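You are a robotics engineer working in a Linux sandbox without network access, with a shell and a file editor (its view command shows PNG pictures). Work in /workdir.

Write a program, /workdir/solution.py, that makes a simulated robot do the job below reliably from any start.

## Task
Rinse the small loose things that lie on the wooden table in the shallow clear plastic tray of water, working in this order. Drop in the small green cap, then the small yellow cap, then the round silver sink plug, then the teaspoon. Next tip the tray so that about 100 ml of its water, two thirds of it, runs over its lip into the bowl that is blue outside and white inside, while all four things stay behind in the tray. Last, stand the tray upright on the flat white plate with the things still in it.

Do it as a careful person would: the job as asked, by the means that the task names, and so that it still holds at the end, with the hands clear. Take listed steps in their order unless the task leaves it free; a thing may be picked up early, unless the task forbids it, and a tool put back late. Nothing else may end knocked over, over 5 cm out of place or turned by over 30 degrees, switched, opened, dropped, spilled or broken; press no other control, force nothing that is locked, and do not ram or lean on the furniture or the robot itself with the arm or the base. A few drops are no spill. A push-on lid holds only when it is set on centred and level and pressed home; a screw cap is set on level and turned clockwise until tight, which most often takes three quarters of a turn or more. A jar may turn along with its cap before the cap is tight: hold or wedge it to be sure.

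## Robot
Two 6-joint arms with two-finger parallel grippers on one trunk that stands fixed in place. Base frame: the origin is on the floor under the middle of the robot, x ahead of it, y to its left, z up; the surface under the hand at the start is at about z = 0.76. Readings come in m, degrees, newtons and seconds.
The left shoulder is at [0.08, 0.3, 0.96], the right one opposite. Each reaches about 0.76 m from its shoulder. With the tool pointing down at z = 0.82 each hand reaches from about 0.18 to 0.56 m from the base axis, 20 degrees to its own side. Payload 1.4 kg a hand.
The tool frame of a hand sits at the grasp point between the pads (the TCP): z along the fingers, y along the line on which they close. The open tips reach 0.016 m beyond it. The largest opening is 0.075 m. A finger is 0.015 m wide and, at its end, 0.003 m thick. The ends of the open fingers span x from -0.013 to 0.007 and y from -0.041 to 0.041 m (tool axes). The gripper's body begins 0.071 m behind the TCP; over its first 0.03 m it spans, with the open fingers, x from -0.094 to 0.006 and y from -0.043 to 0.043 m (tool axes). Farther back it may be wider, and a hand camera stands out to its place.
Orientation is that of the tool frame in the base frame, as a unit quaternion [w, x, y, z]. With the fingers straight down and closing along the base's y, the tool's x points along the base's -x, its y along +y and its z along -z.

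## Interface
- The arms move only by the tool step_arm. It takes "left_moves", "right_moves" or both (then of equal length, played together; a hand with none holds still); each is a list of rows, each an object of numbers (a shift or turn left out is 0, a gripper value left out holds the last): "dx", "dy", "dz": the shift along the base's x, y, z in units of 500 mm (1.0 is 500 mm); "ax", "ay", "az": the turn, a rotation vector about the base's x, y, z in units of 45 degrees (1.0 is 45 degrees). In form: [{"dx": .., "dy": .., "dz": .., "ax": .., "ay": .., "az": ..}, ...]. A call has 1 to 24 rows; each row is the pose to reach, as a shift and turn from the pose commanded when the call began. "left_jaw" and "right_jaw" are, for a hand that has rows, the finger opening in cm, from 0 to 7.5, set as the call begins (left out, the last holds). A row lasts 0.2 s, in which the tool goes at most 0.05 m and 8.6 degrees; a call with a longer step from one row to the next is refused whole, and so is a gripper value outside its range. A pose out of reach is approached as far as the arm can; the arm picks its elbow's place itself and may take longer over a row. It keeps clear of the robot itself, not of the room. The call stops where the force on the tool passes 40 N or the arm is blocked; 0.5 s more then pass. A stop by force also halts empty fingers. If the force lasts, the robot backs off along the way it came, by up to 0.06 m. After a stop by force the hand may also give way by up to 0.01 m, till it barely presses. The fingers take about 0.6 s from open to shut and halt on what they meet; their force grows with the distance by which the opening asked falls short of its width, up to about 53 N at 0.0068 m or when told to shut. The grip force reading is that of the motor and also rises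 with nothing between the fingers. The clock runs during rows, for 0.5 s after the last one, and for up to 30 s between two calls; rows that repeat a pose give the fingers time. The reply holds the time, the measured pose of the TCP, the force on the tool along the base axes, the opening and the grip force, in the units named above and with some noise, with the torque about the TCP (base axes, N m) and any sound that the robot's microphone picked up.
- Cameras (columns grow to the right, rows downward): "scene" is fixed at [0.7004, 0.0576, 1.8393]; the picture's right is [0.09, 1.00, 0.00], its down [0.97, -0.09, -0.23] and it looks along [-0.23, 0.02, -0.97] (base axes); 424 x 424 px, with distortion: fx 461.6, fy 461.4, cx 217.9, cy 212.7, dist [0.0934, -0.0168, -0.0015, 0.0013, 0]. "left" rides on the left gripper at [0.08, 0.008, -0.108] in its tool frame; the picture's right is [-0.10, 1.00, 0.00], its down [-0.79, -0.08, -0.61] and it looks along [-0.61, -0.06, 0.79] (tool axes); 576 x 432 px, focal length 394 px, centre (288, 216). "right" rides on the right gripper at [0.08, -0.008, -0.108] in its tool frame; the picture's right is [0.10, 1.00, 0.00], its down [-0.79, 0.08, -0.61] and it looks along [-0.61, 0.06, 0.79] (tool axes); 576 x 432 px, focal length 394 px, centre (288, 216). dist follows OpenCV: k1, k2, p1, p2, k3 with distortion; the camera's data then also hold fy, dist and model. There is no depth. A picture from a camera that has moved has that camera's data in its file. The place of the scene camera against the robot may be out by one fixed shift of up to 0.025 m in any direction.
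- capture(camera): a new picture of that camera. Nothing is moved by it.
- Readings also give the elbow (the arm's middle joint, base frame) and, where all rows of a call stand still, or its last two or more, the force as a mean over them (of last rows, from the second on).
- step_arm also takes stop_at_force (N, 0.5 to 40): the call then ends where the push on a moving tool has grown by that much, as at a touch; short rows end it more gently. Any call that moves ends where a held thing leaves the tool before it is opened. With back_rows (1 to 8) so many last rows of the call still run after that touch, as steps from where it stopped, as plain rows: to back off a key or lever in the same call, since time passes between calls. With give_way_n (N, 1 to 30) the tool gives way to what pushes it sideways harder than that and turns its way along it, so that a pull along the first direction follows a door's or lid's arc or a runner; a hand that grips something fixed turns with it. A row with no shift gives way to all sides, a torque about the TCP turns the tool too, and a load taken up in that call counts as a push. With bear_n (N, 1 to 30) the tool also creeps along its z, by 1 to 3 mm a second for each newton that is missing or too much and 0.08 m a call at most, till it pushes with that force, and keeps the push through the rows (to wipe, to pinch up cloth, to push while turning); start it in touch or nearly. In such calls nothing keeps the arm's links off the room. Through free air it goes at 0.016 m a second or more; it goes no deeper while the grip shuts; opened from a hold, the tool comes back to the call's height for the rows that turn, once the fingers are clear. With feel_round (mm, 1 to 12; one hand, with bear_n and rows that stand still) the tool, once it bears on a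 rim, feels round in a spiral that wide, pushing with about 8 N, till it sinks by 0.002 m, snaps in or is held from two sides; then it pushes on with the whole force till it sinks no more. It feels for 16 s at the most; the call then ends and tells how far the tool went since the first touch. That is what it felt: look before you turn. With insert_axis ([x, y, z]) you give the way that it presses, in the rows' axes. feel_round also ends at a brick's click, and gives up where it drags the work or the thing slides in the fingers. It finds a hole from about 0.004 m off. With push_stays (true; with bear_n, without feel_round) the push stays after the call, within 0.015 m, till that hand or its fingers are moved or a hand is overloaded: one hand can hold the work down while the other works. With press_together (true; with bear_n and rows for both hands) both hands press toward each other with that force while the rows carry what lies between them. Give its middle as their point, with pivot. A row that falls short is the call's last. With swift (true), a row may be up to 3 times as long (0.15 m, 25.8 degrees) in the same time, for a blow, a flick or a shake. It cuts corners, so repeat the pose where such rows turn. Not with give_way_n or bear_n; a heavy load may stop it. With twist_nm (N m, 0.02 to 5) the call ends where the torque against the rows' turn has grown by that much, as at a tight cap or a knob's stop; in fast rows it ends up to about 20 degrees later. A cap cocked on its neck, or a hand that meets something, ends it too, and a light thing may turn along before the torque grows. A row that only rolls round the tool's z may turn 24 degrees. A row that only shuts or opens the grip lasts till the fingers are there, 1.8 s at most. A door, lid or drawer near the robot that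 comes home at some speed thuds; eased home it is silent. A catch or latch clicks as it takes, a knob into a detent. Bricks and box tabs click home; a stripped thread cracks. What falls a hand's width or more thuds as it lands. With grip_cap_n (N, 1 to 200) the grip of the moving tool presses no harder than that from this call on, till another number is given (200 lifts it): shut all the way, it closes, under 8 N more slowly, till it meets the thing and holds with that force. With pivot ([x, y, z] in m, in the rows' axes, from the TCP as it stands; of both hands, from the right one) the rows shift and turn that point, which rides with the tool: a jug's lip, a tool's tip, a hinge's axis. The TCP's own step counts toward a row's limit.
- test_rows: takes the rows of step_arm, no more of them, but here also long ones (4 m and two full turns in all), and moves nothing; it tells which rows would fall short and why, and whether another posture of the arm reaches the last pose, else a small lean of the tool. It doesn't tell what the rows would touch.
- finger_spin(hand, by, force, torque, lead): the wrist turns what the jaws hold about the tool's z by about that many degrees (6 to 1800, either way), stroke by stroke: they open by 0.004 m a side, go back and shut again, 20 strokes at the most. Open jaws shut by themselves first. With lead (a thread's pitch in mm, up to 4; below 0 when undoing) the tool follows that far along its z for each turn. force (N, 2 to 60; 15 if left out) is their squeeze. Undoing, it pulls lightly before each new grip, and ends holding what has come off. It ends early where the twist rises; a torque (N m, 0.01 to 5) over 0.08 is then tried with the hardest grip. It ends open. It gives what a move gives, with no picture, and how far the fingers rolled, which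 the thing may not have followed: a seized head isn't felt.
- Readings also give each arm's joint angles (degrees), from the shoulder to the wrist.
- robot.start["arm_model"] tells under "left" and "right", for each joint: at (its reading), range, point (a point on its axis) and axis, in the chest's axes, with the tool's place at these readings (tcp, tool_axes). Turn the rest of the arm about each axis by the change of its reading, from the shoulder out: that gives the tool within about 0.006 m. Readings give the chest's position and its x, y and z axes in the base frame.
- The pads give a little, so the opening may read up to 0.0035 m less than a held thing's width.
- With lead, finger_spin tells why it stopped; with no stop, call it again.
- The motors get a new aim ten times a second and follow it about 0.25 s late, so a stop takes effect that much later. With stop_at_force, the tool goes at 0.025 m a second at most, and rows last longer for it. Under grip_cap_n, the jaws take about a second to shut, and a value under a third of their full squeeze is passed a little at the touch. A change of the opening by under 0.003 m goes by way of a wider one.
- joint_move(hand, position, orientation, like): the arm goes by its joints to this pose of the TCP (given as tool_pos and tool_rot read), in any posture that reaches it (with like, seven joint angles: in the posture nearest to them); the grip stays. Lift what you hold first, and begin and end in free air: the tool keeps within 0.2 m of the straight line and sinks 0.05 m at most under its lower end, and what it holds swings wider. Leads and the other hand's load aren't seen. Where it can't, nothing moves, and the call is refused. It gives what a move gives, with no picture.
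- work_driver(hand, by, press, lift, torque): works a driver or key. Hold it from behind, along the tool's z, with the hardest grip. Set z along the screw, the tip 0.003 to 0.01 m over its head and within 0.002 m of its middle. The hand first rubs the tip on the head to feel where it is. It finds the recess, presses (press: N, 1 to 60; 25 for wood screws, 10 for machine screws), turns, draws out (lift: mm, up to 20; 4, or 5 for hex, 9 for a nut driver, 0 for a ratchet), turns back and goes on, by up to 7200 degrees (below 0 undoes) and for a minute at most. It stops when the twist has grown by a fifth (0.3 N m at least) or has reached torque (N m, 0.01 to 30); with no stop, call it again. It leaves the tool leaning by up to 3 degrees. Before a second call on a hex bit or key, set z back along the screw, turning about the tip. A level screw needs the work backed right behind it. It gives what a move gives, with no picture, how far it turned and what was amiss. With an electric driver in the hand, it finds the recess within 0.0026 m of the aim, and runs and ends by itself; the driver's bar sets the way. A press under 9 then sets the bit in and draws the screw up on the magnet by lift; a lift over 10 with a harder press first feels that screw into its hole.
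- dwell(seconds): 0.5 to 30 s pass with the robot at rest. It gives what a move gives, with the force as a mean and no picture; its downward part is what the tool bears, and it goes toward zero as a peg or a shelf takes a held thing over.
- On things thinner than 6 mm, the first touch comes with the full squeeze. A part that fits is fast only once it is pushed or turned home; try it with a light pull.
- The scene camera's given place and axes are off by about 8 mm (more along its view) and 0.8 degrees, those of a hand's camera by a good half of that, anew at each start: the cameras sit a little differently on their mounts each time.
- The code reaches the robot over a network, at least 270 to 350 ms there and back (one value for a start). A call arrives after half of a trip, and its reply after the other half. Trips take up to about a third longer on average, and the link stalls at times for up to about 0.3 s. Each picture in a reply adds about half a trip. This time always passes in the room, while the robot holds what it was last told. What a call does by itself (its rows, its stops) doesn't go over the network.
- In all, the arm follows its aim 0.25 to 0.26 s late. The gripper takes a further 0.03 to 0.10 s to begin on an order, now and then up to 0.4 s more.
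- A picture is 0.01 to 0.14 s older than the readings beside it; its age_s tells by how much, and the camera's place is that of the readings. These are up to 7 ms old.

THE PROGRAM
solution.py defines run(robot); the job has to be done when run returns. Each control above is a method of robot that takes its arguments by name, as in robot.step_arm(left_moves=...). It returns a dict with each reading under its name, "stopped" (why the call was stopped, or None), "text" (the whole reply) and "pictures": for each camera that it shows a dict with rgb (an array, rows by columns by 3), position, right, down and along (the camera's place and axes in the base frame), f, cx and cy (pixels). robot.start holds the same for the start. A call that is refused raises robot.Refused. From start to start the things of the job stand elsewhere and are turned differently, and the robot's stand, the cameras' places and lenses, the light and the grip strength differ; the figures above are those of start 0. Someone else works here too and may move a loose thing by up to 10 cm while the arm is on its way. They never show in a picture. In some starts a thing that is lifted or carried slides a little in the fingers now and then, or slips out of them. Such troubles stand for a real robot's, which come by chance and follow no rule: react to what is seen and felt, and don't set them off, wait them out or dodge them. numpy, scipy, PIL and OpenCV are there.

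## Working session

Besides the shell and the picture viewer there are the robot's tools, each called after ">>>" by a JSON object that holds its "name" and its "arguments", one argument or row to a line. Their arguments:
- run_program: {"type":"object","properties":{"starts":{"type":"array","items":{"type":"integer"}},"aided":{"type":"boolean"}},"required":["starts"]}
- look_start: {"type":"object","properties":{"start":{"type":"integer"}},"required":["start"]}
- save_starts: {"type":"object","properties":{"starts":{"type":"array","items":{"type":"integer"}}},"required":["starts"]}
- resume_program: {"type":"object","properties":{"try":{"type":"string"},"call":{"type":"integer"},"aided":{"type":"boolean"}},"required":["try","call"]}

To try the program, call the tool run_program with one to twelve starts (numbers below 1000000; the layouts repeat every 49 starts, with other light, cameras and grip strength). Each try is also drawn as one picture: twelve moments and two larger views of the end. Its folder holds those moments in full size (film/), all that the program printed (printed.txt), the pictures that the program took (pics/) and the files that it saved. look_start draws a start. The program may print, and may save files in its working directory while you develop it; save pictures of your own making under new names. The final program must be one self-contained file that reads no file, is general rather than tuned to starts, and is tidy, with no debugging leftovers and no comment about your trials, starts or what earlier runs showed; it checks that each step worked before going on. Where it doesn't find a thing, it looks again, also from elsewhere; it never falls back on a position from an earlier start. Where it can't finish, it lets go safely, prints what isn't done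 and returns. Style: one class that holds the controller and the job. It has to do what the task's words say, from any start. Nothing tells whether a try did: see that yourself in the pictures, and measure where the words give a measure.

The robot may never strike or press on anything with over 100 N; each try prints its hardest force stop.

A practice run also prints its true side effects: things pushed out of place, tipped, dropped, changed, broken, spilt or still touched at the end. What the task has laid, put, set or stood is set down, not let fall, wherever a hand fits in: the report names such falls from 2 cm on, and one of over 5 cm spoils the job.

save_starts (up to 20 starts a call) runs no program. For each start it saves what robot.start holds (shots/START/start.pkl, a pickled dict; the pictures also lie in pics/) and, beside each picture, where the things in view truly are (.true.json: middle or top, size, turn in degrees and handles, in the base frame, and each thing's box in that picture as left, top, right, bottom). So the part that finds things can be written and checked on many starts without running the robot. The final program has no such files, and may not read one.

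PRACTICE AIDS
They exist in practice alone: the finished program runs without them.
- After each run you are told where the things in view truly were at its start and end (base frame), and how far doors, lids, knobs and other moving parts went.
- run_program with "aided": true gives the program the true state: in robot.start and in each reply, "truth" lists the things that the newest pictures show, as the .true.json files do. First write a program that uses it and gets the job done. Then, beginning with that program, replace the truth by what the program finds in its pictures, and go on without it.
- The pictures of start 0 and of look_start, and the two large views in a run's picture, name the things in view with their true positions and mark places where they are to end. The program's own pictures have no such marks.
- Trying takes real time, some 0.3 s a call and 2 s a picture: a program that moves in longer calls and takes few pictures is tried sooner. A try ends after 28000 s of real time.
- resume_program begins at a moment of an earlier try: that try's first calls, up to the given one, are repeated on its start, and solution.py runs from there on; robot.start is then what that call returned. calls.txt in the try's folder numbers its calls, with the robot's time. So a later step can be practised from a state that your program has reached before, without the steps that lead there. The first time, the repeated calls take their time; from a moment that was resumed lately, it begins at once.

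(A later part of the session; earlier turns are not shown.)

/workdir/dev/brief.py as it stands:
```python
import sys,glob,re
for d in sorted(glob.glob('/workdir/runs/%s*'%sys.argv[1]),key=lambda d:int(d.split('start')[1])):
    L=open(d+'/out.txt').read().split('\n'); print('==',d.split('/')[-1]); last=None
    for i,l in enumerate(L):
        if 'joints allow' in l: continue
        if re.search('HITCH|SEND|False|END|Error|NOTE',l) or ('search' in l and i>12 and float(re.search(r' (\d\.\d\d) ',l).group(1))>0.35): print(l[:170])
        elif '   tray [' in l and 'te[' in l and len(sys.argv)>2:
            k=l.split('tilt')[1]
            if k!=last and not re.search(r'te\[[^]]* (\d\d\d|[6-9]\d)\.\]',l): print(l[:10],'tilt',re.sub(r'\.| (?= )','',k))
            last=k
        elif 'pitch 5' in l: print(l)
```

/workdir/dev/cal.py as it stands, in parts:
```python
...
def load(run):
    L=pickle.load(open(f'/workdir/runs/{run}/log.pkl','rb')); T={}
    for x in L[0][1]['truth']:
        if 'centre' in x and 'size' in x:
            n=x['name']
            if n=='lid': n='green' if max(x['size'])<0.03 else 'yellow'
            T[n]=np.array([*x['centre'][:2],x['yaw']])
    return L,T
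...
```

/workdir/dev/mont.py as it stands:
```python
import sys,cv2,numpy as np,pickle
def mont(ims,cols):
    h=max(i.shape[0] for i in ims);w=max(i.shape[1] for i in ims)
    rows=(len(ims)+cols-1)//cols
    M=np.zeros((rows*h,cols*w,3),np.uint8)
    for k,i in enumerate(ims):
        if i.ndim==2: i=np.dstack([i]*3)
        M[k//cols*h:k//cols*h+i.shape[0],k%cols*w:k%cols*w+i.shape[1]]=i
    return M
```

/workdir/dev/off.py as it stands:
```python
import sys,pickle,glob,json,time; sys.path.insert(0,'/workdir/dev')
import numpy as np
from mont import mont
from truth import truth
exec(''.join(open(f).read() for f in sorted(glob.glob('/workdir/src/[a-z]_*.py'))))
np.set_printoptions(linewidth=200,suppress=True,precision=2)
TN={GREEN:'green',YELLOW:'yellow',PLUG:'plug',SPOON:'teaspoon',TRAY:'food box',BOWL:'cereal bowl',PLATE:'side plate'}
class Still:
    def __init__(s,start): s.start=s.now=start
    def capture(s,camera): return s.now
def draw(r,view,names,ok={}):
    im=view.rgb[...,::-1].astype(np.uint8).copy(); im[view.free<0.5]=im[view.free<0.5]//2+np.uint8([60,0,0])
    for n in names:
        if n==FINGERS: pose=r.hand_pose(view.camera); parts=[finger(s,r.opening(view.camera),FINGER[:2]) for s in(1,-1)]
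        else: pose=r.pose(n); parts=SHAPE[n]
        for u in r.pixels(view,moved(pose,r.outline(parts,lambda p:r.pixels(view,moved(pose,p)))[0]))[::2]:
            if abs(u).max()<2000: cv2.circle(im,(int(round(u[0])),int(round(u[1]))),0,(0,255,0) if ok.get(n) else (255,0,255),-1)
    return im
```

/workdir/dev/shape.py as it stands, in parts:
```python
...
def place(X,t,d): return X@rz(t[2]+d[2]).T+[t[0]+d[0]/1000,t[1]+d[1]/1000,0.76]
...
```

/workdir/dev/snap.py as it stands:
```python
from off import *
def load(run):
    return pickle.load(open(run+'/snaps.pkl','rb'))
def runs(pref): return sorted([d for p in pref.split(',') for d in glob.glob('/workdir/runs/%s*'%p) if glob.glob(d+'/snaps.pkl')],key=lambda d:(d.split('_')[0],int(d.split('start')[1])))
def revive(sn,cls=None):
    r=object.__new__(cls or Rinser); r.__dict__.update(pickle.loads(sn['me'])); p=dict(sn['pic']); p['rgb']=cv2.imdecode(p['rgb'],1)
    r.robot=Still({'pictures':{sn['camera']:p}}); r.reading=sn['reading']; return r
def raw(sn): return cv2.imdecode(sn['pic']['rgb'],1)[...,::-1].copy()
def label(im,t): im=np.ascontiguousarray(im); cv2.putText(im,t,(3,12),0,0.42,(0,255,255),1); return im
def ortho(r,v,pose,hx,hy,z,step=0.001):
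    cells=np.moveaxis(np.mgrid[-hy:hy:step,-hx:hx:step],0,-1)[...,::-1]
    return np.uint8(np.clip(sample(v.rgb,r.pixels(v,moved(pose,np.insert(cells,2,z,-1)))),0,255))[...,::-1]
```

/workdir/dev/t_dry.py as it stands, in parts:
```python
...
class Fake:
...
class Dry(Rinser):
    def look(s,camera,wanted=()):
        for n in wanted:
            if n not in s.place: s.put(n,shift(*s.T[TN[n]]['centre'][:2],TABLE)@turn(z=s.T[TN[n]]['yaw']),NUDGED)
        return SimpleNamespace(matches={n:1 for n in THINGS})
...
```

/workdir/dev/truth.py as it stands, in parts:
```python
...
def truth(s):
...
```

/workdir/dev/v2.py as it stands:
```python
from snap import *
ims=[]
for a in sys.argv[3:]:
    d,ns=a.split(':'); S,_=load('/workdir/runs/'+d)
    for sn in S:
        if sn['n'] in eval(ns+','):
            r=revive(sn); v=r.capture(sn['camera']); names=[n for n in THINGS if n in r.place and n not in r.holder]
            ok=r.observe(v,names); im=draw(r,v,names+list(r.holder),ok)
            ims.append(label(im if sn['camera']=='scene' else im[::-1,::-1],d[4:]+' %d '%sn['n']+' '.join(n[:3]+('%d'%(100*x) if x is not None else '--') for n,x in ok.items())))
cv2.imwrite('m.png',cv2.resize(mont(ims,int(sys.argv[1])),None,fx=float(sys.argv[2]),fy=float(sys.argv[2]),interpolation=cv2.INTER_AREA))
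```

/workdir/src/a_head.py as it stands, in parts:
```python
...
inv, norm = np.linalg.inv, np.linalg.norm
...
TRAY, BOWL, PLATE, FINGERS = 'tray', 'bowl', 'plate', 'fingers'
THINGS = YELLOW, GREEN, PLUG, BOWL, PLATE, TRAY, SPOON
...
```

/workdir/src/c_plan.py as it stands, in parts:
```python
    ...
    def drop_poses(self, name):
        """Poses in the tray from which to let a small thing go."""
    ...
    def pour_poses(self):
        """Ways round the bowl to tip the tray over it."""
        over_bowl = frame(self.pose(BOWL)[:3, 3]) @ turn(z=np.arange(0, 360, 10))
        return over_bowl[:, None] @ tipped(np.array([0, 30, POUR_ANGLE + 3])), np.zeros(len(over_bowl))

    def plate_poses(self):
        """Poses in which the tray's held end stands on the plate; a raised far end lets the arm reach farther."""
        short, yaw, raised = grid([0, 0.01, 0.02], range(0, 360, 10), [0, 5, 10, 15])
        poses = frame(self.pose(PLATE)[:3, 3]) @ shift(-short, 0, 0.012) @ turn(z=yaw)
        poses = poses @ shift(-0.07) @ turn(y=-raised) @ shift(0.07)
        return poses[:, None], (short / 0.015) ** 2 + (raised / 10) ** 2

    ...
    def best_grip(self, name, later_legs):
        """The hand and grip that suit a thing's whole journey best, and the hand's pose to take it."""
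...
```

>>> {"name": "run_program", "arguments": {
  "starts": [111,114,115,118,120,121,123,125,127,128,130,131],
  "aided": true
}}

```text
start 111: the program ran to its end; ended at 298 s after 144 calls; force stops 0; side effects: none; picture: runs/034_start111/film.png
truly, at the start (base frame, m): lid middle [0.57, -0.11, 0.765], turned -180.0 degrees; food box top [0.533, 0.029, 0.764], turned 33.0 degrees; lid middle [0.47, -0.11, 0.766], turned -180.0 degrees; plug middle [0.441, -0.183, 0.773], turned -104.0 degrees; teaspoon middle [0.567, -0.256, 0.767], turned 124.0 degrees; food box middle [0.533, 0.029, 0.79], turned 33.0 degrees; cereal bowl middle [0.488, 0.246, 0.794], turned -178.0 degrees; side plate middle [0.68, 0.23, 0.77], turned -180.0 degrees; rice cake pack middle [0.7, -0.2, 0.784], turned -175.0 degrees; film tail middle [0.69, -0.088, 0.771], turned to -0.0 degrees (shut 0.0, open -110.0); cucumber middle [0.67, 0.555, 0.783], turned -88.0 degrees; carrot middle [0.72, -0.47, 0.778], turned -80.0 degrees; ginger root middle [0.71, 0.05, 0.774], turned -110.0 degrees; carrot middle [0.74, 0.59, 0.776], turned -86.0 degrees
truly, at the end (base frame, m): lid middle [0.682, 0.207, 0.778], turned 164.0 degrees; food box top [0.678, 0.228, 0.772], turned 30.0 degrees; lid middle [0.728, 0.25, 0.777], turned 146.0 degrees; plug middle [0.705, 0.247, 0.796], turned -163.0 degrees; teaspoon middle [0.675, 0.241, 0.79], turned -147.0 degrees; food box middle [0.679, 0.228, 0.799], turned 30.0 degrees; cereal bowl middle [0.488, 0.246, 0.794], turned -178.0 degrees; side plate middle [0.68, 0.23, 0.77], turned -180.0 degrees
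truly, parts that move: film tail turns from 0 (shut) to -110 (open) degrees: -0 at the start, -0 to -0 on the way, -0 at the end
Done: the tray stands on the plate, and the bowl shows about 104 ml.

start 114: the program ran to its end; ended at 321 s after 154 calls; force stops 0; side effects: none; picture: runs/034_start114/film.png
truly, at the start (base frame, m): lid middle [0.57, -0.06, 0.765], turned -180.0 degrees; food box top [0.498, 0.1, 0.764], turned -90.0 degrees; lid middle [0.47, -0.06, 0.766], turned -180.0 degrees; plug middle [0.444, -0.259, 0.773], turned 51.0 degrees; teaspoon middle [0.561, -0.152, 0.767], turned -28.0 degrees; food box middle [0.498, 0.1, 0.79], turned -90.0 degrees; cereal bowl middle [0.474, 0.351, 0.794], turned -86.0 degrees; side plate middle [0.68, 0.28, 0.77], turned -180.0 degrees; rice cake pack middle [0.7, -0.15, 0.784], turned -175.0 degrees; carrot middle [0.72, -0.42, 0.778], turned -80.0 degrees; ginger root middle [0.71, 0.1, 0.774], turned -110.0 degrees; film tail middle [0.69, -0.038, 0.771], turned to -0.0 degrees (shut 0.0, open -110.0); cucumber middle [0.67, 0.605, 0.783], turned -88.0 degrees
truly, at the end (base frame, m): food box top [0.681, 0.279, 0.772], turned -31.0 degrees; lid middle [0.687, 0.27, 0.779], turned -84.0 degrees; plug middle [0.712, 0.26, 0.799], turned 70.0 degrees; teaspoon middle [0.689, 0.287, 0.791], turned 145.0 degrees; food box middle [0.68, 0.28, 0.799], turned -31.0 degrees; cereal bowl middle [0.474, 0.351, 0.794], turned -86.0 degrees; side plate middle [0.68, 0.28, 0.77], turned -180.0 degrees
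truly, parts that move: film tail turns from 0 (shut) to -110 (open) degrees: -0 at the start, -0 to -0 on the way, -0 at the end
Done: the tray stands on the plate, and the bowl shows about 105 ml.

start 115: the program ran to its end; ended at 287 s after 135 calls; force stops 0; side effects: none; picture: runs/034_start115/film.png
truly, at the start (base frame, m): lid middle [0.62, -0.06, 0.765], turned -180.0 degrees; food box top [0.529, 0.089, 0.764], turned -58.0 degrees; lid middle [0.52, -0.06, 0.766], turned -180.0 degrees; plug middle [0.533, -0.262, 0.773], turned 163.0 degrees; teaspoon middle [0.58, -0.136, 0.767], turned 0.0 degrees; food box middle [0.529, 0.089, 0.79], turned -58.0 degrees; cereal bowl middle [0.509, 0.335, 0.794], turned -20.0 degrees; side plate middle [0.73, 0.28, 0.77], turned -180.0 degrees; rice cake pack middle [0.75, -0.15, 0.784], turned -175.0 degrees; carrot middle [0.77, -0.42, 0.778], turned -80.0 degrees; ginger root middle [0.76, 0.1, 0.774], turned -110.0 degrees; film tail middle [0.74, -0.038, 0.771], turned to -0.0 degrees (shut 0.0, open -110.0)
truly, at the end (base frame, m): lid middle [0.773, 0.247, 0.776], turned -153.0 degrees; food box top [0.729, 0.283, 0.773], turned -41.0 degrees; lid middle [0.73, 0.264, 0.779], turned -168.0 degrees; plug middle [0.758, 0.257, 0.797], turned -177.0 degrees; teaspoon middle [0.741, 0.291, 0.791], turned 139.0 degrees; food box middle [0.73, 0.282, 0.799], turned -41.0 degrees; cereal bowl middle [0.509, 0.335, 0.794], turned -20.0 degrees; side plate middle [0.73, 0.28, 0.77], turned -180.0 degrees
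truly, parts that move: film tail turns from 0 (shut) to -110 (open) degrees: -0 at the start, -0 to -0 on the way, -0 at the end
Done: the tray stands on the plate, and the bowl shows about 104 ml.

start 118: the program ran to its end; ended at 381 s after 174 calls; force stops 0; side effects: none; picture: runs/034_start118/film.png
truly, at the start (base frame, m): lid middle [0.57, -0.11, 0.765], turned -180.0 degrees; food box top [0.532, 0.021, 0.764], turned 164.0 degrees; lid middle [0.47, -0.11, 0.766], turned -180.0 degrees; plug middle [0.421, -0.282, 0.773], turned -39.0 degrees; teaspoon middle [0.592, -0.233, 0.767], turned -95.0 degrees; food box middle [0.532, 0.021, 0.79], turned 164.0 degrees; cereal bowl middle [0.448, 0.239, 0.794], turned -167.0 degrees; side plate middle [0.67, 0.22, 0.77], turned 0.0 degrees; rice cake pack middle [0.7, -0.2, 0.784], turned -175.0 degrees; film tail middle [0.69, -0.088, 0.771], turned to -0.0 degrees (shut 0.0, open -110.0); cucumber middle [0.67, 0.555, 0.783], turned -88.0 degrees; carrot middle [0.72, -0.47, 0.778], turned -80.0 degrees; ginger root middle [0.71, 0.05, 0.774], turned -110.0 degrees; carrot middle [0.74, 0.59, 0.776], turned -86.0 degrees
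truly, at the end (base frame, m): food box top [0.666, 0.223, 0.773], turned -159.0 degrees; plug middle [0.701, 0.236, 0.798], turned -30.0 degrees; teaspoon middle [0.665, 0.236, 0.79], turned -160.0 degrees; food box middle [0.667, 0.223, 0.799], turned -159.0 degrees; cereal bowl middle [0.448, 0.239, 0.794], turned -167.0 degrees; side plate middle [0.67, 0.22, 0.77], turned 0.0 degrees
truly, parts that move: film tail turns from 0 (shut) to -110 (open) degrees: -0 at the start, -0 to -0 on the way, -0 at the end
Done: the tray stands on the plate, and the bowl shows about 106 ml.

start 120: the program ran to its end; ended at 334 s after 154 calls; force stops 0; side effects: none; picture: runs/034_start120/film.png
truly, at the start (base frame, m): lid middle [0.57, -0.06, 0.765], turned -180.0 degrees; food box top [0.535, 0.049, 0.764], turned 151.0 degrees; lid middle [0.47, -0.06, 0.766], turned -180.0 degrees; plug middle [0.433, -0.252, 0.773], turned -75.0 degrees; teaspoon middle [0.577, -0.186, 0.767], turned -106.0 degrees; food box middle [0.535, 0.049, 0.79], turned 151.0 degrees; cereal bowl middle [0.45, 0.235, 0.794], turned -10.0 degrees; side plate middle [0.68, 0.28, 0.77], turned -180.0 degrees; rice cake pack middle [0.7, -0.15, 0.784], turned -175.0 degrees; carrot middle [0.72, -0.42, 0.778], turned -80.0 degrees; ginger root middle [0.71, 0.1, 0.774], turned -110.0 degrees; film tail middle [0.69, -0.038, 0.771], turned to -0.0 degrees (shut 0.0, open -110.0); cucumber middle [0.67, 0.605, 0.783], turned -88.0 degrees
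truly, at the end (base frame, m): lid middle [0.646, 0.297, 0.779], turned 173.0 degrees; food box top [0.679, 0.281, 0.772], turned 150.0 degrees; lid middle [0.701, 0.26, 0.778], turned -170.0 degrees; plug middle [0.67, 0.286, 0.798], turned 55.0 degrees; teaspoon middle [0.689, 0.293, 0.794], turned 150.0 degrees; food box middle [0.68, 0.28, 0.798], turned 150.0 degrees; cereal bowl middle [0.45, 0.235, 0.794], turned -10.0 degrees; side plate middle [0.68, 0.28, 0.77], turned 180.0 degrees
truly, parts that move: film tail turns from 0 (shut) to -110 (open) degrees: -0 at the start, -0 to -0 on the way, -0 at the end
Done: the tray stands on the plate, and the bowl shows about 98 ml.

start 121: the program ran to its end; ended at 279 s after 134 calls; force stops 0; side effects: none; picture: runs/034_start121/film.png
truly, at the start (base frame, m): lid middle [0.62, -0.06, 0.765], turned -180.0 degrees; food box top [0.526, 0.078, 0.764], turned -52.0 degrees; lid middle [0.52, -0.06, 0.766], turned -180.0 degrees; plug middle [0.507, -0.247, 0.773], turned -145.0 degrees; teaspoon middle [0.63, -0.193, 0.767], turned -62.0 degrees; food box middle [0.526, 0.078, 0.79], turned -52.0 degrees; cereal bowl middle [0.498, 0.29, 0.794], turned -53.0 degrees; side plate middle [0.73, 0.28, 0.77], turned -180.0 degrees; rice cake pack middle [0.75, -0.15, 0.784], turned -175.0 degrees; carrot middle [0.77, -0.42, 0.778], turned -80.0 degrees; ginger root middle [0.76, 0.1, 0.774], turned -110.0 degrees; film tail middle [0.74, -0.038, 0.771], turned to -0.0 degrees (shut 0.0, open -110.0)
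truly, at the end (base frame, m): lid middle [0.752, 0.271, 0.777], turned -147.0 degrees; food box top [0.728, 0.285, 0.773], turned -30.0 degrees; lid middle [0.698, 0.296, 0.781], turned -167.0 degrees; plug middle [0.724, 0.286, 0.799], turned -132.0 degrees; teaspoon middle [0.736, 0.295, 0.794], turned -34.0 degrees; food box middle [0.728, 0.285, 0.799], turned -30.0 degrees; cereal bowl middle [0.498, 0.29, 0.794], turned -53.0 degrees; side plate middle [0.73, 0.28, 0.77], turned 180.0 degrees
truly, parts that move: film tail turns from 0 (shut) to -110 (open) degrees: -0 at the start, -0 to -0 on the way, -0 at the end
Done: the tray stands on the plate, and the bowl shows about 96 ml.

start 123: the program ran to its end; ended at 302 s after 146 calls; force stops 0; side effects: none; picture: runs/034_start123/film.png
truly, at the start (base frame, m): lid middle [0.62, -0.06, 0.765], turned -180.0 degrees; food box top [0.529, 0.044, 0.764], turned -7.0 degrees; lid middle [0.52, -0.06, 0.766], turned -180.0 degrees; plug middle [0.504, -0.267, 0.773], turned 36.0 degrees; teaspoon middle [0.606, -0.129, 0.767], turned -169.0 degrees; food box middle [0.529, 0.044, 0.79], turned -7.0 degrees; cereal bowl middle [0.497, 0.24, 0.794], turned -70.0 degrees; side plate middle [0.73, 0.28, 0.77], turned -180.0 degrees; rice cake pack middle [0.75, -0.15, 0.784], turned -175.0 degrees; carrot middle [0.77, -0.42, 0.778], turned -80.0 degrees; ginger root middle [0.76, 0.1, 0.774], turned -110.0 degrees; film tail middle [0.74, -0.038, 0.771], turned to -0.0 degrees (shut 0.0, open -110.0)
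truly, at the end (base frame, m): lid middle [0.752, 0.289, 0.778], turned -72.0 degrees; food box top [0.731, 0.28, 0.772], turned 31.0 degrees; lid middle [0.777, 0.307, 0.78], turned -136.0 degrees; plug middle [0.759, 0.298, 0.799], turned 178.0 degrees; teaspoon middle [0.725, 0.293, 0.79], turned -148.0 degrees; food box middle [0.73, 0.28, 0.799], turned 31.0 degrees; cereal bowl middle [0.497, 0.24, 0.794], turned -70.0 degrees; side plate middle [0.73, 0.28, 0.77], turned 180.0 degrees
truly, parts that move: film tail turns from 0 (shut) to -110 (open) degrees: -0 at the start, -0 to -0 on the way, -0 at the end
Done: the tray stands on the plate, and the bowl shows about 108 ml.

start 125: the program ran to its end; ended at 304 s after 143 calls; force stops 0; side effects: none; picture: runs/034_start125/film.png
truly, at the start (base frame, m): lid middle [0.62, -0.06, 0.765], turned -180.0 degrees; food box top [0.596, 0.035, 0.764], turned -9.0 degrees; lid middle [0.52, -0.06, 0.766], turned -180.0 degrees; plug middle [0.445, -0.261, 0.773], turned -89.0 degrees; teaspoon middle [0.577, -0.21, 0.767], turned -77.0 degrees; food box middle [0.596, 0.035, 0.79], turned -9.0 degrees; cereal bowl middle [0.506, 0.249, 0.794], turned 51.0 degrees; side plate middle [0.73, 0.28, 0.77], turned -180.0 degrees; rice cake pack middle [0.75, -0.15, 0.784], turned -175.0 degrees; carrot middle [0.77, -0.42, 0.778], turned -80.0 degrees; ginger root middle [0.76, 0.1, 0.774], turned -110.0 degrees; film tail middle [0.74, -0.038, 0.771], turned to -0.0 degrees (shut 0.0, open -110.0)
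truly, at the end (base frame, m): food box top [0.731, 0.28, 0.772], turned 22.0 degrees; lid middle [0.77, 0.29, 0.78], turned -151.0 degrees; plug middle [0.73, 0.279, 0.798], turned -80.0 degrees; teaspoon middle [0.725, 0.294, 0.794], turned 21.0 degrees; food box middle [0.73, 0.28, 0.799], turned 22.0 degrees; cereal bowl middle [0.506, 0.249, 0.794], turned 51.0 degrees; side plate middle [0.729, 0.28, 0.77], turned -180.0 degrees
truly, parts that move: film tail turns from 0 (shut) to -110 (open) degrees: -0 at the start, -0 to -0 on the way, -0 at the end
Done: the tray stands on the plate, and the bowl shows about 98 ml.

start 127: the program ran to its end; ended at 288 s after 134 calls; force stops 0; side effects: none; picture: runs/034_start127/film.png
truly, at the start (base frame, m): lid middle [0.62, -0.16, 0.765], turned -180.0 degrees; food box top [0.525, 0.072, 0.764], turned -159.0 degrees; lid middle [0.52, -0.16, 0.766], turned -180.0 degrees; plug middle [0.467, -0.298, 0.773], turned 97.0 degrees; teaspoon middle [0.602, -0.331, 0.767], turned -142.0 degrees; food box middle [0.525, 0.072, 0.79], turned -159.0 degrees; cereal bowl middle [0.488, 0.286, 0.794], turned 87.0 degrees; side plate middle [0.73, 0.18, 0.77], turned -180.0 degrees; rice cake pack middle [0.75, -0.25, 0.784], turned -175.0 degrees; film tail middle [0.74, -0.138, 0.771], turned to -0.0 degrees (shut 0.0, open -110.0); cucumber middle [0.72, 0.505, 0.783], turned -88.0 degrees
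truly, at the end (base frame, m): lid middle [0.705, 0.153, 0.781], turned -143.0 degrees; food box top [0.731, 0.176, 0.774], turned -151.0 degrees; lid middle [0.781, 0.199, 0.78], turned -113.0 degrees; plug middle [0.737, 0.182, 0.793], turned -169.0 degrees; teaspoon middle [0.724, 0.192, 0.791], turned -147.0 degrees; food box middle [0.73, 0.179, 0.8], turned -151.0 degrees; cereal bowl middle [0.488, 0.286, 0.794], turned 87.0 degrees; side plate middle [0.73, 0.18, 0.77], turned -180.0 degrees
truly, parts that move: film tail turns from 0 (shut) to -110 (open) degrees: -0 at the start, -0 to -0 on the way, -0 at the end
Done: the tray stands on the plate, and the bowl shows about 102 ml.

start 128: the program ran to its end; ended at 293 s after 135 calls; force stops 0; side effects: none; picture: runs/034_start128/film.png
truly, at the start (base frame, m): lid middle [0.57, -0.11, 0.765], turned -180.0 degrees; food box top [0.555, 0.016, 0.764], turned -110.0 degrees; lid middle [0.47, -0.11, 0.766], turned -180.0 degrees; plug middle [0.479, -0.335, 0.773], turned 180.0 degrees; teaspoon middle [0.477, -0.193, 0.767], turned 30.0 degrees; food box middle [0.555, 0.016, 0.79], turned -110.0 degrees; cereal bowl middle [0.452, 0.25, 0.794], turned -55.0 degrees; side plate middle [0.68, 0.23, 0.77], turned -180.0 degrees; rice cake pack middle [0.7, -0.2, 0.784], turned -175.0 degrees; film tail middle [0.69, -0.088, 0.771], turned to -0.0 degrees (shut 0.0, open -110.0); cucumber middle [0.67, 0.555, 0.783], turned -88.0 degrees; carrot middle [0.72, -0.47, 0.778], turned -80.0 degrees; ginger root middle [0.71, 0.05, 0.774], turned -110.0 degrees; carrot middle [0.74, 0.59, 0.776], turned -86.0 degrees
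truly, at the end (base frame, m): lid middle [0.728, 0.203, 0.779], turned -179.0 degrees; food box top [0.679, 0.229, 0.774], turned -31.0 degrees; lid middle [0.677, 0.223, 0.781], turned -51.0 degrees; plug middle [0.71, 0.21, 0.8], turned -119.0 degrees; teaspoon middle [0.689, 0.24, 0.792], turned 149.0 degrees; food box middle [0.679, 0.229, 0.8], turned -31.0 degrees; cereal bowl middle [0.452, 0.25, 0.794], turned -55.0 degrees; side plate middle [0.68, 0.23, 0.77], turned 180.0 degrees
truly, parts that move: film tail turns from 0 (shut) to -110 (open) degrees: -0 at the start, -0 to -0 on the way, -0 at the end
Done: the tray stands on the plate, and the bowl shows about 104 ml.

start 130: the program ran to its end; ended at 298 s after 142 calls; force stops 0; side effects: none; picture: runs/034_start130/film.png
truly, at the start (base frame, m): lid middle [0.62, -0.06, 0.765], turned -180.0 degrees; food box top [0.593, 0.066, 0.764], turned 119.0 degrees; lid middle [0.52, -0.06, 0.766], turned -180.0 degrees; plug middle [0.466, -0.268, 0.773], turned 155.0 degrees; teaspoon middle [0.57, -0.139, 0.767], turned 157.0 degrees; food box middle [0.593, 0.066, 0.79], turned 119.0 degrees; cereal bowl middle [0.507, 0.283, 0.794], turned -145.0 degrees; side plate middle [0.73, 0.28, 0.77], turned -180.0 degrees; rice cake pack middle [0.75, -0.15, 0.784], turned -175.0 degrees; carrot middle [0.77, -0.42, 0.778], turned -80.0 degrees; ginger root middle [0.76, 0.1, 0.774], turned -110.0 degrees; film tail middle [0.74, -0.038, 0.771], turned to -0.0 degrees (shut 0.0, open -110.0)
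truly, at the end (base frame, m): food box top [0.728, 0.278, 0.774], turned 148.0 degrees; lid middle [0.696, 0.293, 0.781], turned 153.0 degrees; plug middle [0.726, 0.279, 0.8], turned -85.0 degrees; teaspoon middle [0.738, 0.29, 0.795], turned -35.0 degrees; food box middle [0.729, 0.278, 0.8], turned 148.0 degrees; cereal bowl middle [0.507, 0.283, 0.794], turned -146.0 degrees; side plate middle [0.73, 0.28, 0.77], turned -180.0 degrees
truly, parts that move: film tail turns from 0 (shut) to -110 (open) degrees: -0 at the start, -0 to -0 on the way, -0 at the end
Done: the tray stands on the plate, and the bowl shows about 98 ml.

start 131: the program ran to its end; ended at 292 s after 135 calls; force stops 0; side effects: none; picture: runs/034_start131/film.png
truly, at the start (base frame, m): lid middle [0.62, -0.11, 0.765], turned -180.0 degrees; food box top [0.539, 0.008, 0.764], turned -20.0 degrees; lid middle [0.52, -0.11, 0.766], turned -180.0 degrees; plug middle [0.503, -0.242, 0.773], turned -77.0 degrees; teaspoon middle [0.622, -0.28, 0.767], turned 119.0 degrees; food box middle [0.539, 0.008, 0.79], turned -20.0 degrees; cereal bowl middle [0.499, 0.33, 0.794], turned 122.0 degrees; side plate middle [0.734, 0.227, 0.77], turned 178.0 degrees; rice cake pack middle [0.75, -0.2, 0.784], turned -175.0 degrees; film tail middle [0.74, -0.088, 0.771], turned to -0.0 degrees (shut 0.0, open -110.0); cucumber middle [0.72, 0.555, 0.783], turned -88.0 degrees; carrot middle [0.77, -0.47, 0.778], turned -80.0 degrees
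truly, at the end (base frame, m): lid middle [0.75, 0.235, 0.778], turned -79.0 degrees; food box top [0.727, 0.229, 0.773], turned 22.0 degrees; lid middle [0.778, 0.248, 0.777], turned -121.0 degrees; plug middle [0.762, 0.242, 0.798], turned -29.0 degrees; teaspoon middle [0.725, 0.242, 0.79], turned -159.0 degrees; food box middle [0.728, 0.229, 0.8], turned 22.0 degrees; cereal bowl middle [0.499, 0.33, 0.794], turned 122.0 degrees; side plate middle [0.734, 0.227, 0.77], turned 178.0 degrees
truly, parts that move: film tail turns from 0 (shut) to -110 (open) degrees: -0 at the start, -0 to -0 on the way, -0 at the end
Done: the tray stands on the plate, and the bowl shows about 108 ml.
```

```bash
cd /workdir; python3 dev/brief.py 034 | grep -v "NOTE\|END\|pitch\|still tray False\|search plug 0.[34]" | cut -c1-140
```

```text
== 034_start111
== 034_start114
 91 183.2 HITCH RuntimeError('the teaspoon slipped out of the fingers')
 97 190.9   search teaspoon 0.69 [ 538. -138.]
== 034_start115
== 034_start118
122 254.7 still bowl False [ 0.  -1.3  0. ] -> [ 0.  -1.3  0. ] held [ 0.9 -0.9  3.9] y-1 tilt 1
125 264.7 HITCH RuntimeError('the bowl is not where it was')
138 291.0   search bowl 0.99 [446. 236.]
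138 291.0   search tray 0.96 [530.  16.]
== 034_start120
 62 129.5 still plug False [1.6 5.6 0.5] -> [ 11.6 101.6   0.5]
 62 129.5 HITCH RuntimeError('the plug is not where it was')
 65 135.4   search plug 0.95 [ 426. -344.]
== 034_start121
== 034_start123
== 034_start125
== 034_start127
== 034_start128
== 034_start130
125 265.9 still plate False [0.5 6.2 0. ] -> [0.5 6.2 0. ] held [3.9 8.6 2.7] y2 tilt 1
== 034_start131
```

```bash
cd /workdir && grep -v "   tray \[" runs/034_start114/out.txt | awk '$1>=80 && $1<=108' | grep -v "look\|search\|change" | cut -c1-130; for d in runs/027* runs/034*; do echo -n "${d#runs/} "; grep change $d/out.txt | awk '{printf "%s:%s ", substr($5,2,2), $NF}' | sed 's/..:0.000 //g'; grep shut $d/out.txt | awk '{printf " %.1f", $4*1000}'; echo; done; cd dev; python3 v2.py 4 0.9 034_start118:122,125 027_start26:134 034_start130:125
```

```text
 82 163.7 GRIP teaspoon right q [19. 54. 73. 31. 19. 45.] real 162
 85 170.9 still teaspoon True [ 3.6 -0.8  0. ] y2 -> [2.8 0.4 0. ] y1
 87 174.8 settle r [ 3.6  0.2 35.5] -> 2 [-3.  -1.2 -1.7] [-0.3  0.3  0. ]
 89 178.6 settle r [0.3 0.8 1.2] -> 1 [-0.2  0.3  0.9] [ 0.1 -0.2 -0.1]
 90 180.7 shut 0.0051 29.3
 91 183.2 HITCH RuntimeError('the teaspoon slipped out of the fingers')
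 92 184.1 SEND stopped in row 1 (right hand): the held thing left the tool; the commanded pose is now the measured one []
 92 184.1 shut 0.0 0.1
 97 190.9 GRIP teaspoon right q [22. 50. 81. 28. 20. 48.] real 187
100 199.5 still teaspoon True [ 3.8 -0.9  0. ] y1 -> [3.2 0.9 0. ] y-0
101 202.4 settle r [ 2.  -1.  37.4] -> 1 [-0.3  0.1 -0.7] [-0.2 -0.2  0.3]
103 205.9 settle r [-0.3 -0.4  0.7] -> 1 [-0.  -0.8  0.6] [-0.3 -0.1 -0.1]
104 208.0 shut 0.0047 33.4
027_start10 gr:0.181 ye:0.136 pl:0.470 te:0.457 tr:0.986  26.3 31.0 19.8 5.0 6.1
027_start19 gr:0.105 ye:0.131 pl:0.418 te:0.489 tr:0.900  26.4 31.0 19.9 4.7 5.9
027_start26 gr:0.129 ye:0.180 pl:0.492 te:0.451 tr:0.976  26.3 30.8 19.8 5.0 6.1 6.1 5.9
027_start54 gr:0.138 ye:0.122 pl:0.446 te:0.317 tr:0.969  26.2 30.7 19.5 5.1 6.7
027_start57 gr:0.216 ye:0.155 pl:0.518 te:0.419 tr:0.991  26.4 30.7 19.8 1.9 5.9
027_start58 gr:0.091 ye:0.115 pl:0.432 te:0.540 tr:0.988  26.4 30.8 19.7 4.8 6.0
027_start60 gr:0.253 ye:0.127 pl:0.494 te:0.480 tr:0.960  26.4 30.8 19.6 4.8 7.0
027_start61 gr:0.171 ye:0.120 pl:0.438 te:0.503 tr:0.993  26.2 30.8 19.9 4.9 5.9
027_start64 gr:0.105 ye:0.105 pl:0.325 te:0.349 tr:0.979  26.2 30.8 19.6 4.7 5.9
027_start70 gr:0.125 ye:0.121 pl:0.467 te:0.396 tr:0.991  26.4 30.8 19.9 5.1 6.3
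027_start73 gr:0.156 ye:0.122 pl:0.407 te:0.238 tr:0.993  26.2 30.8 19.3 4.8 6.9 7.6 6.9
027_start77 gr:0.195 ye:0.115 pl:0.453 te:0.389 tr:0.986  26.4 30.8 19.2 4.8 6.4
034_start111 gr:0.199 ye:0.110 pl:0.453 te:0.380 tr:0.993  26.3 30.7 19.4 4.9 5.9
034_start114 gr:0.138 ye:0.106 pl:0.475 te:0.424 tr:0.957  26.1 30.8 19.9 5.1 0.0 4.7 5.9
034_start115 gr:0.181 ye:0.146 pl:0.527 te:0.518 tr:0.986  26.4 30.9 19.8 4.8 6.3
034_start118 gr:0.128 ye:0.123 pl:0.449 te:0.345 tr:0.983  26.2 31.0 19.2 4.8 5.8 5.8 5.8
034_start120 gr:0.133 ye:0.103 pl:0.424 te:0.367 tr:0.983  26.3 30.6 19.2 5.1 6.1
034_start121 gr:0.117 ye:0.129 pl:0.475 te:0.277 tr:0.981  26.5 30.7 20.0 2.0 6.3
034_start123 gr:0.117 ye:0.101 pl:0.354 te:0.246 tr:0.988  26.5 30.9 19.7 5.0 5.9
034_start125 gr:0.183 ye:0.138 pl:0.459 te:0.374 tr:0.954  26.5 30.9 19.8 4.7 5.7
034_start127 gr:0.148 ye:0.106 pl:0.441 te:0.485 tr:0.967  26.4 30.8 19.8 5.1 6.2
034_start128 gr:0.161 ye:0.105 pl:0.430 te:0.321 tr:0.965  26.2 30.7 19.8 4.8 5.8
034_start130 gr:0.148 ye:0.119 pl:0.463 te:0.461 tr:0.988  26.5 31.0 19.2 5.0 6.5
034_start131 gr:0.119 ye:0.104 pl:0.404 te:0.269 tr:0.978  26.4 31.0 19.7 4.8 6.7
```

View /workdir/dev/m.png

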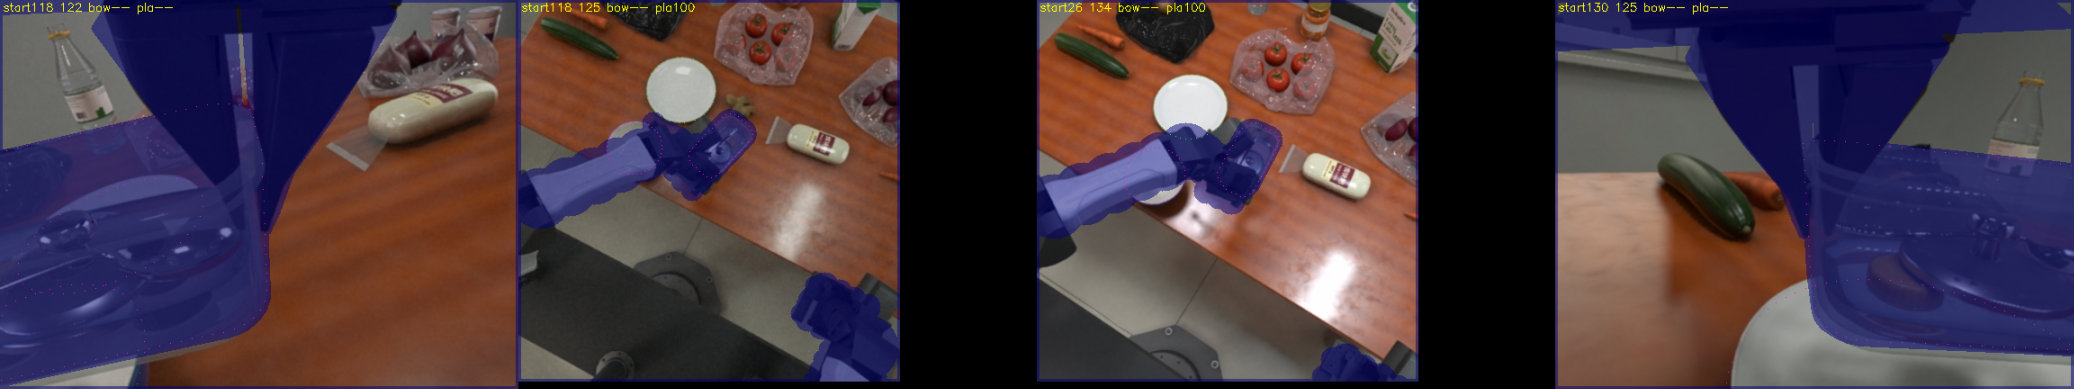

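```bash
cd /workdir/dev && cat truth.py; cat > t_moved.py <<'E'
from off import *
exec(open('t_dry.py').read().split('for st in eval')[0])
from collections import Counter
rng=np.random.default_rng(int(sys.argv[2])); tot=Counter(); bad=Counter()
def foot(x,grow=0.0):
    return ((x['centre'][0]*1000,x['centre'][1]*1000),((x['size'][0]+grow)*1000,(x['size'][1]+grow)*1000),x.get('yaw',0))
for st in eval(sys.argv[1]):
    T0=truth(st); allt=[x for x in json.load(open(glob.glob(f'/workdir/shots/{st}/pics/*scene.true.json')[0])) if 'size' in x and 'centre' in x] if 0 else None
    g=T0['green']['centre']
    clutter=[dict(centre=[g[0]+0.13,g[1]-0.09],size=[0.07,0.16],yaw=5),dict(centre=[g[0]+0.14,g[1]+0.16],size=[0.07,0.07]),dict(centre=[g[0]+0.345,g[1]+0.18],size=[0.22,0.28]),dict(centre=[g[0]+0.32,g[1]+0.56],size=[0.18,0.28]),dict(centre=[g[0]+0.15,g[1]-0.36],size=[0.04,0.17])]
    for name in THINGS:
        for k in range(50):
            a=rng.random()*6.283; d=0.05+0.05*rng.random(); x=dict(T0[TN[name]]); x['centre']=[x['centre'][0]+d*np.cos(a),x['centre'][1]+d*np.sin(a),x['centre'][2]]
            others=[T0[TN[n]] for n in THINGS if n!=name]+clutter
            if x['centre'][0]>g[0]-0.16 and not any(cv2.rotatedRectangleIntersection(foot(x,-0.02*(name in(BOWL,PLATE))),foot(o,-0.01*(o['size'][1]>0.14)))[0] for o in others): break
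        else: continue
        rb=Fake(pickle.load(open(f'/workdir/shots/{st}/start.pkl','rb'))); r=rb.r=Dry(rb); r.T={**T0,TN[name]:x}; r.look('scene',THINGS); tot[name]+=1
        try:
            for n in SMALL_THINGS: r.best_grip(n,[r.drop_poses(n)]); del r.place[n]
            r.best_grip(TRAY,[r.pour_poses(),r.plate_poses()])
        except Hitch as e:
            bad[name]+=1; c=np.array(x['centre'][:2]); print(st,name,np.round(T0[TN[name]]['centre'][:2],2),'->',c.round(2),int(x['yaw']),'d %.2f'%min(norm(c-[0.08,s*0.3]) for s in(1,-1)),str(e)[16:30])
print({n:(bad[n],tot[n]) for n in THINGS})
E
(python3 t_moved.py 'range(40)' 0 > /tmp/a.txt & python3 t_moved.py 'range(40)' 1 > /tmp/b.txt; wait); cat /tmp/a.txt /tmp/b.txt
```

```text
import json,pickle,glob
def truth(s):
    out={}
    for c in ('scene','left','right'):
        for x in json.load(open(f'/workdir/shots/{s}/pics/000_{c}.true.json'))['things']:
            if 'centre' not in x or 'size' not in x: continue
            n=x['name']
            if n=='lid': n='green' if x['size'][0]<0.03 else ('yellow' if x['size'][0]<0.04 else 'lidX')
            if n=='carrot': n+=str(x['size'][0])
            out[n]=x
    return out
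11 green cap [ 0.62 -0.06] -> [0.62 0.02] -180 d 0.61 the green cap 
18 green cap [ 0.67 -0.11] -> [ 0.74 -0.07] -180 d 0.70 the green cap 
22 green cap [ 0.57 -0.06] -> [ 0.65 -0.01] -180 d 0.64 the green cap 
25 green cap [ 0.62 -0.06] -> [0.64 0.02] -180 d 0.63 the green cap 
39 tray [ 0.56 -0.04] -> [ 0.62 -0.09] -161 d 0.58 the green cap 
{'yellow cap': (0, 40), 'green cap': (4, 40), 'plug': (0, 40), 'bowl': (0, 40), 'plate': (0, 40), 'tray': (1, 40), 'teaspoon': (0, 40)}
2 green cap [ 0.67 -0.11] -> [ 0.69 -0.03] -180 d 0.67 the green cap 
8 green cap [ 0.67 -0.11] -> [ 0.71 -0.07] -180 d 0.67 the green cap 
8 teaspoon [ 0.72 -0.22] -> [ 0.74 -0.15] 92 d 0.68 the teaspoon a
10 green cap [ 0.67 -0.11] -> [ 0.72 -0.1 ] -180 d 0.67 the green cap 
15 green cap [ 0.62 -0.06] -> [ 0.67 -0.  ] -180 d 0.66 the green cap 
16 green cap [ 0.57 -0.06] -> [0.56 0.03] -180 d 0.56 the green cap 
18 green cap [ 0.67 -0.11] -> [ 0.74 -0.17] -180 d 0.67 the green cap 
24 tray [0.55 0.15] -> [0.6  0.21] -152 d 0.53 the teaspoon a
{'yellow cap': (0, 40), 'green cap': (6, 40), 'plug': (0, 40), 'bowl': (0, 40), 'plate': (0, 40), 'tray': (1, 40), 'teaspoon': (1, 40)}
```

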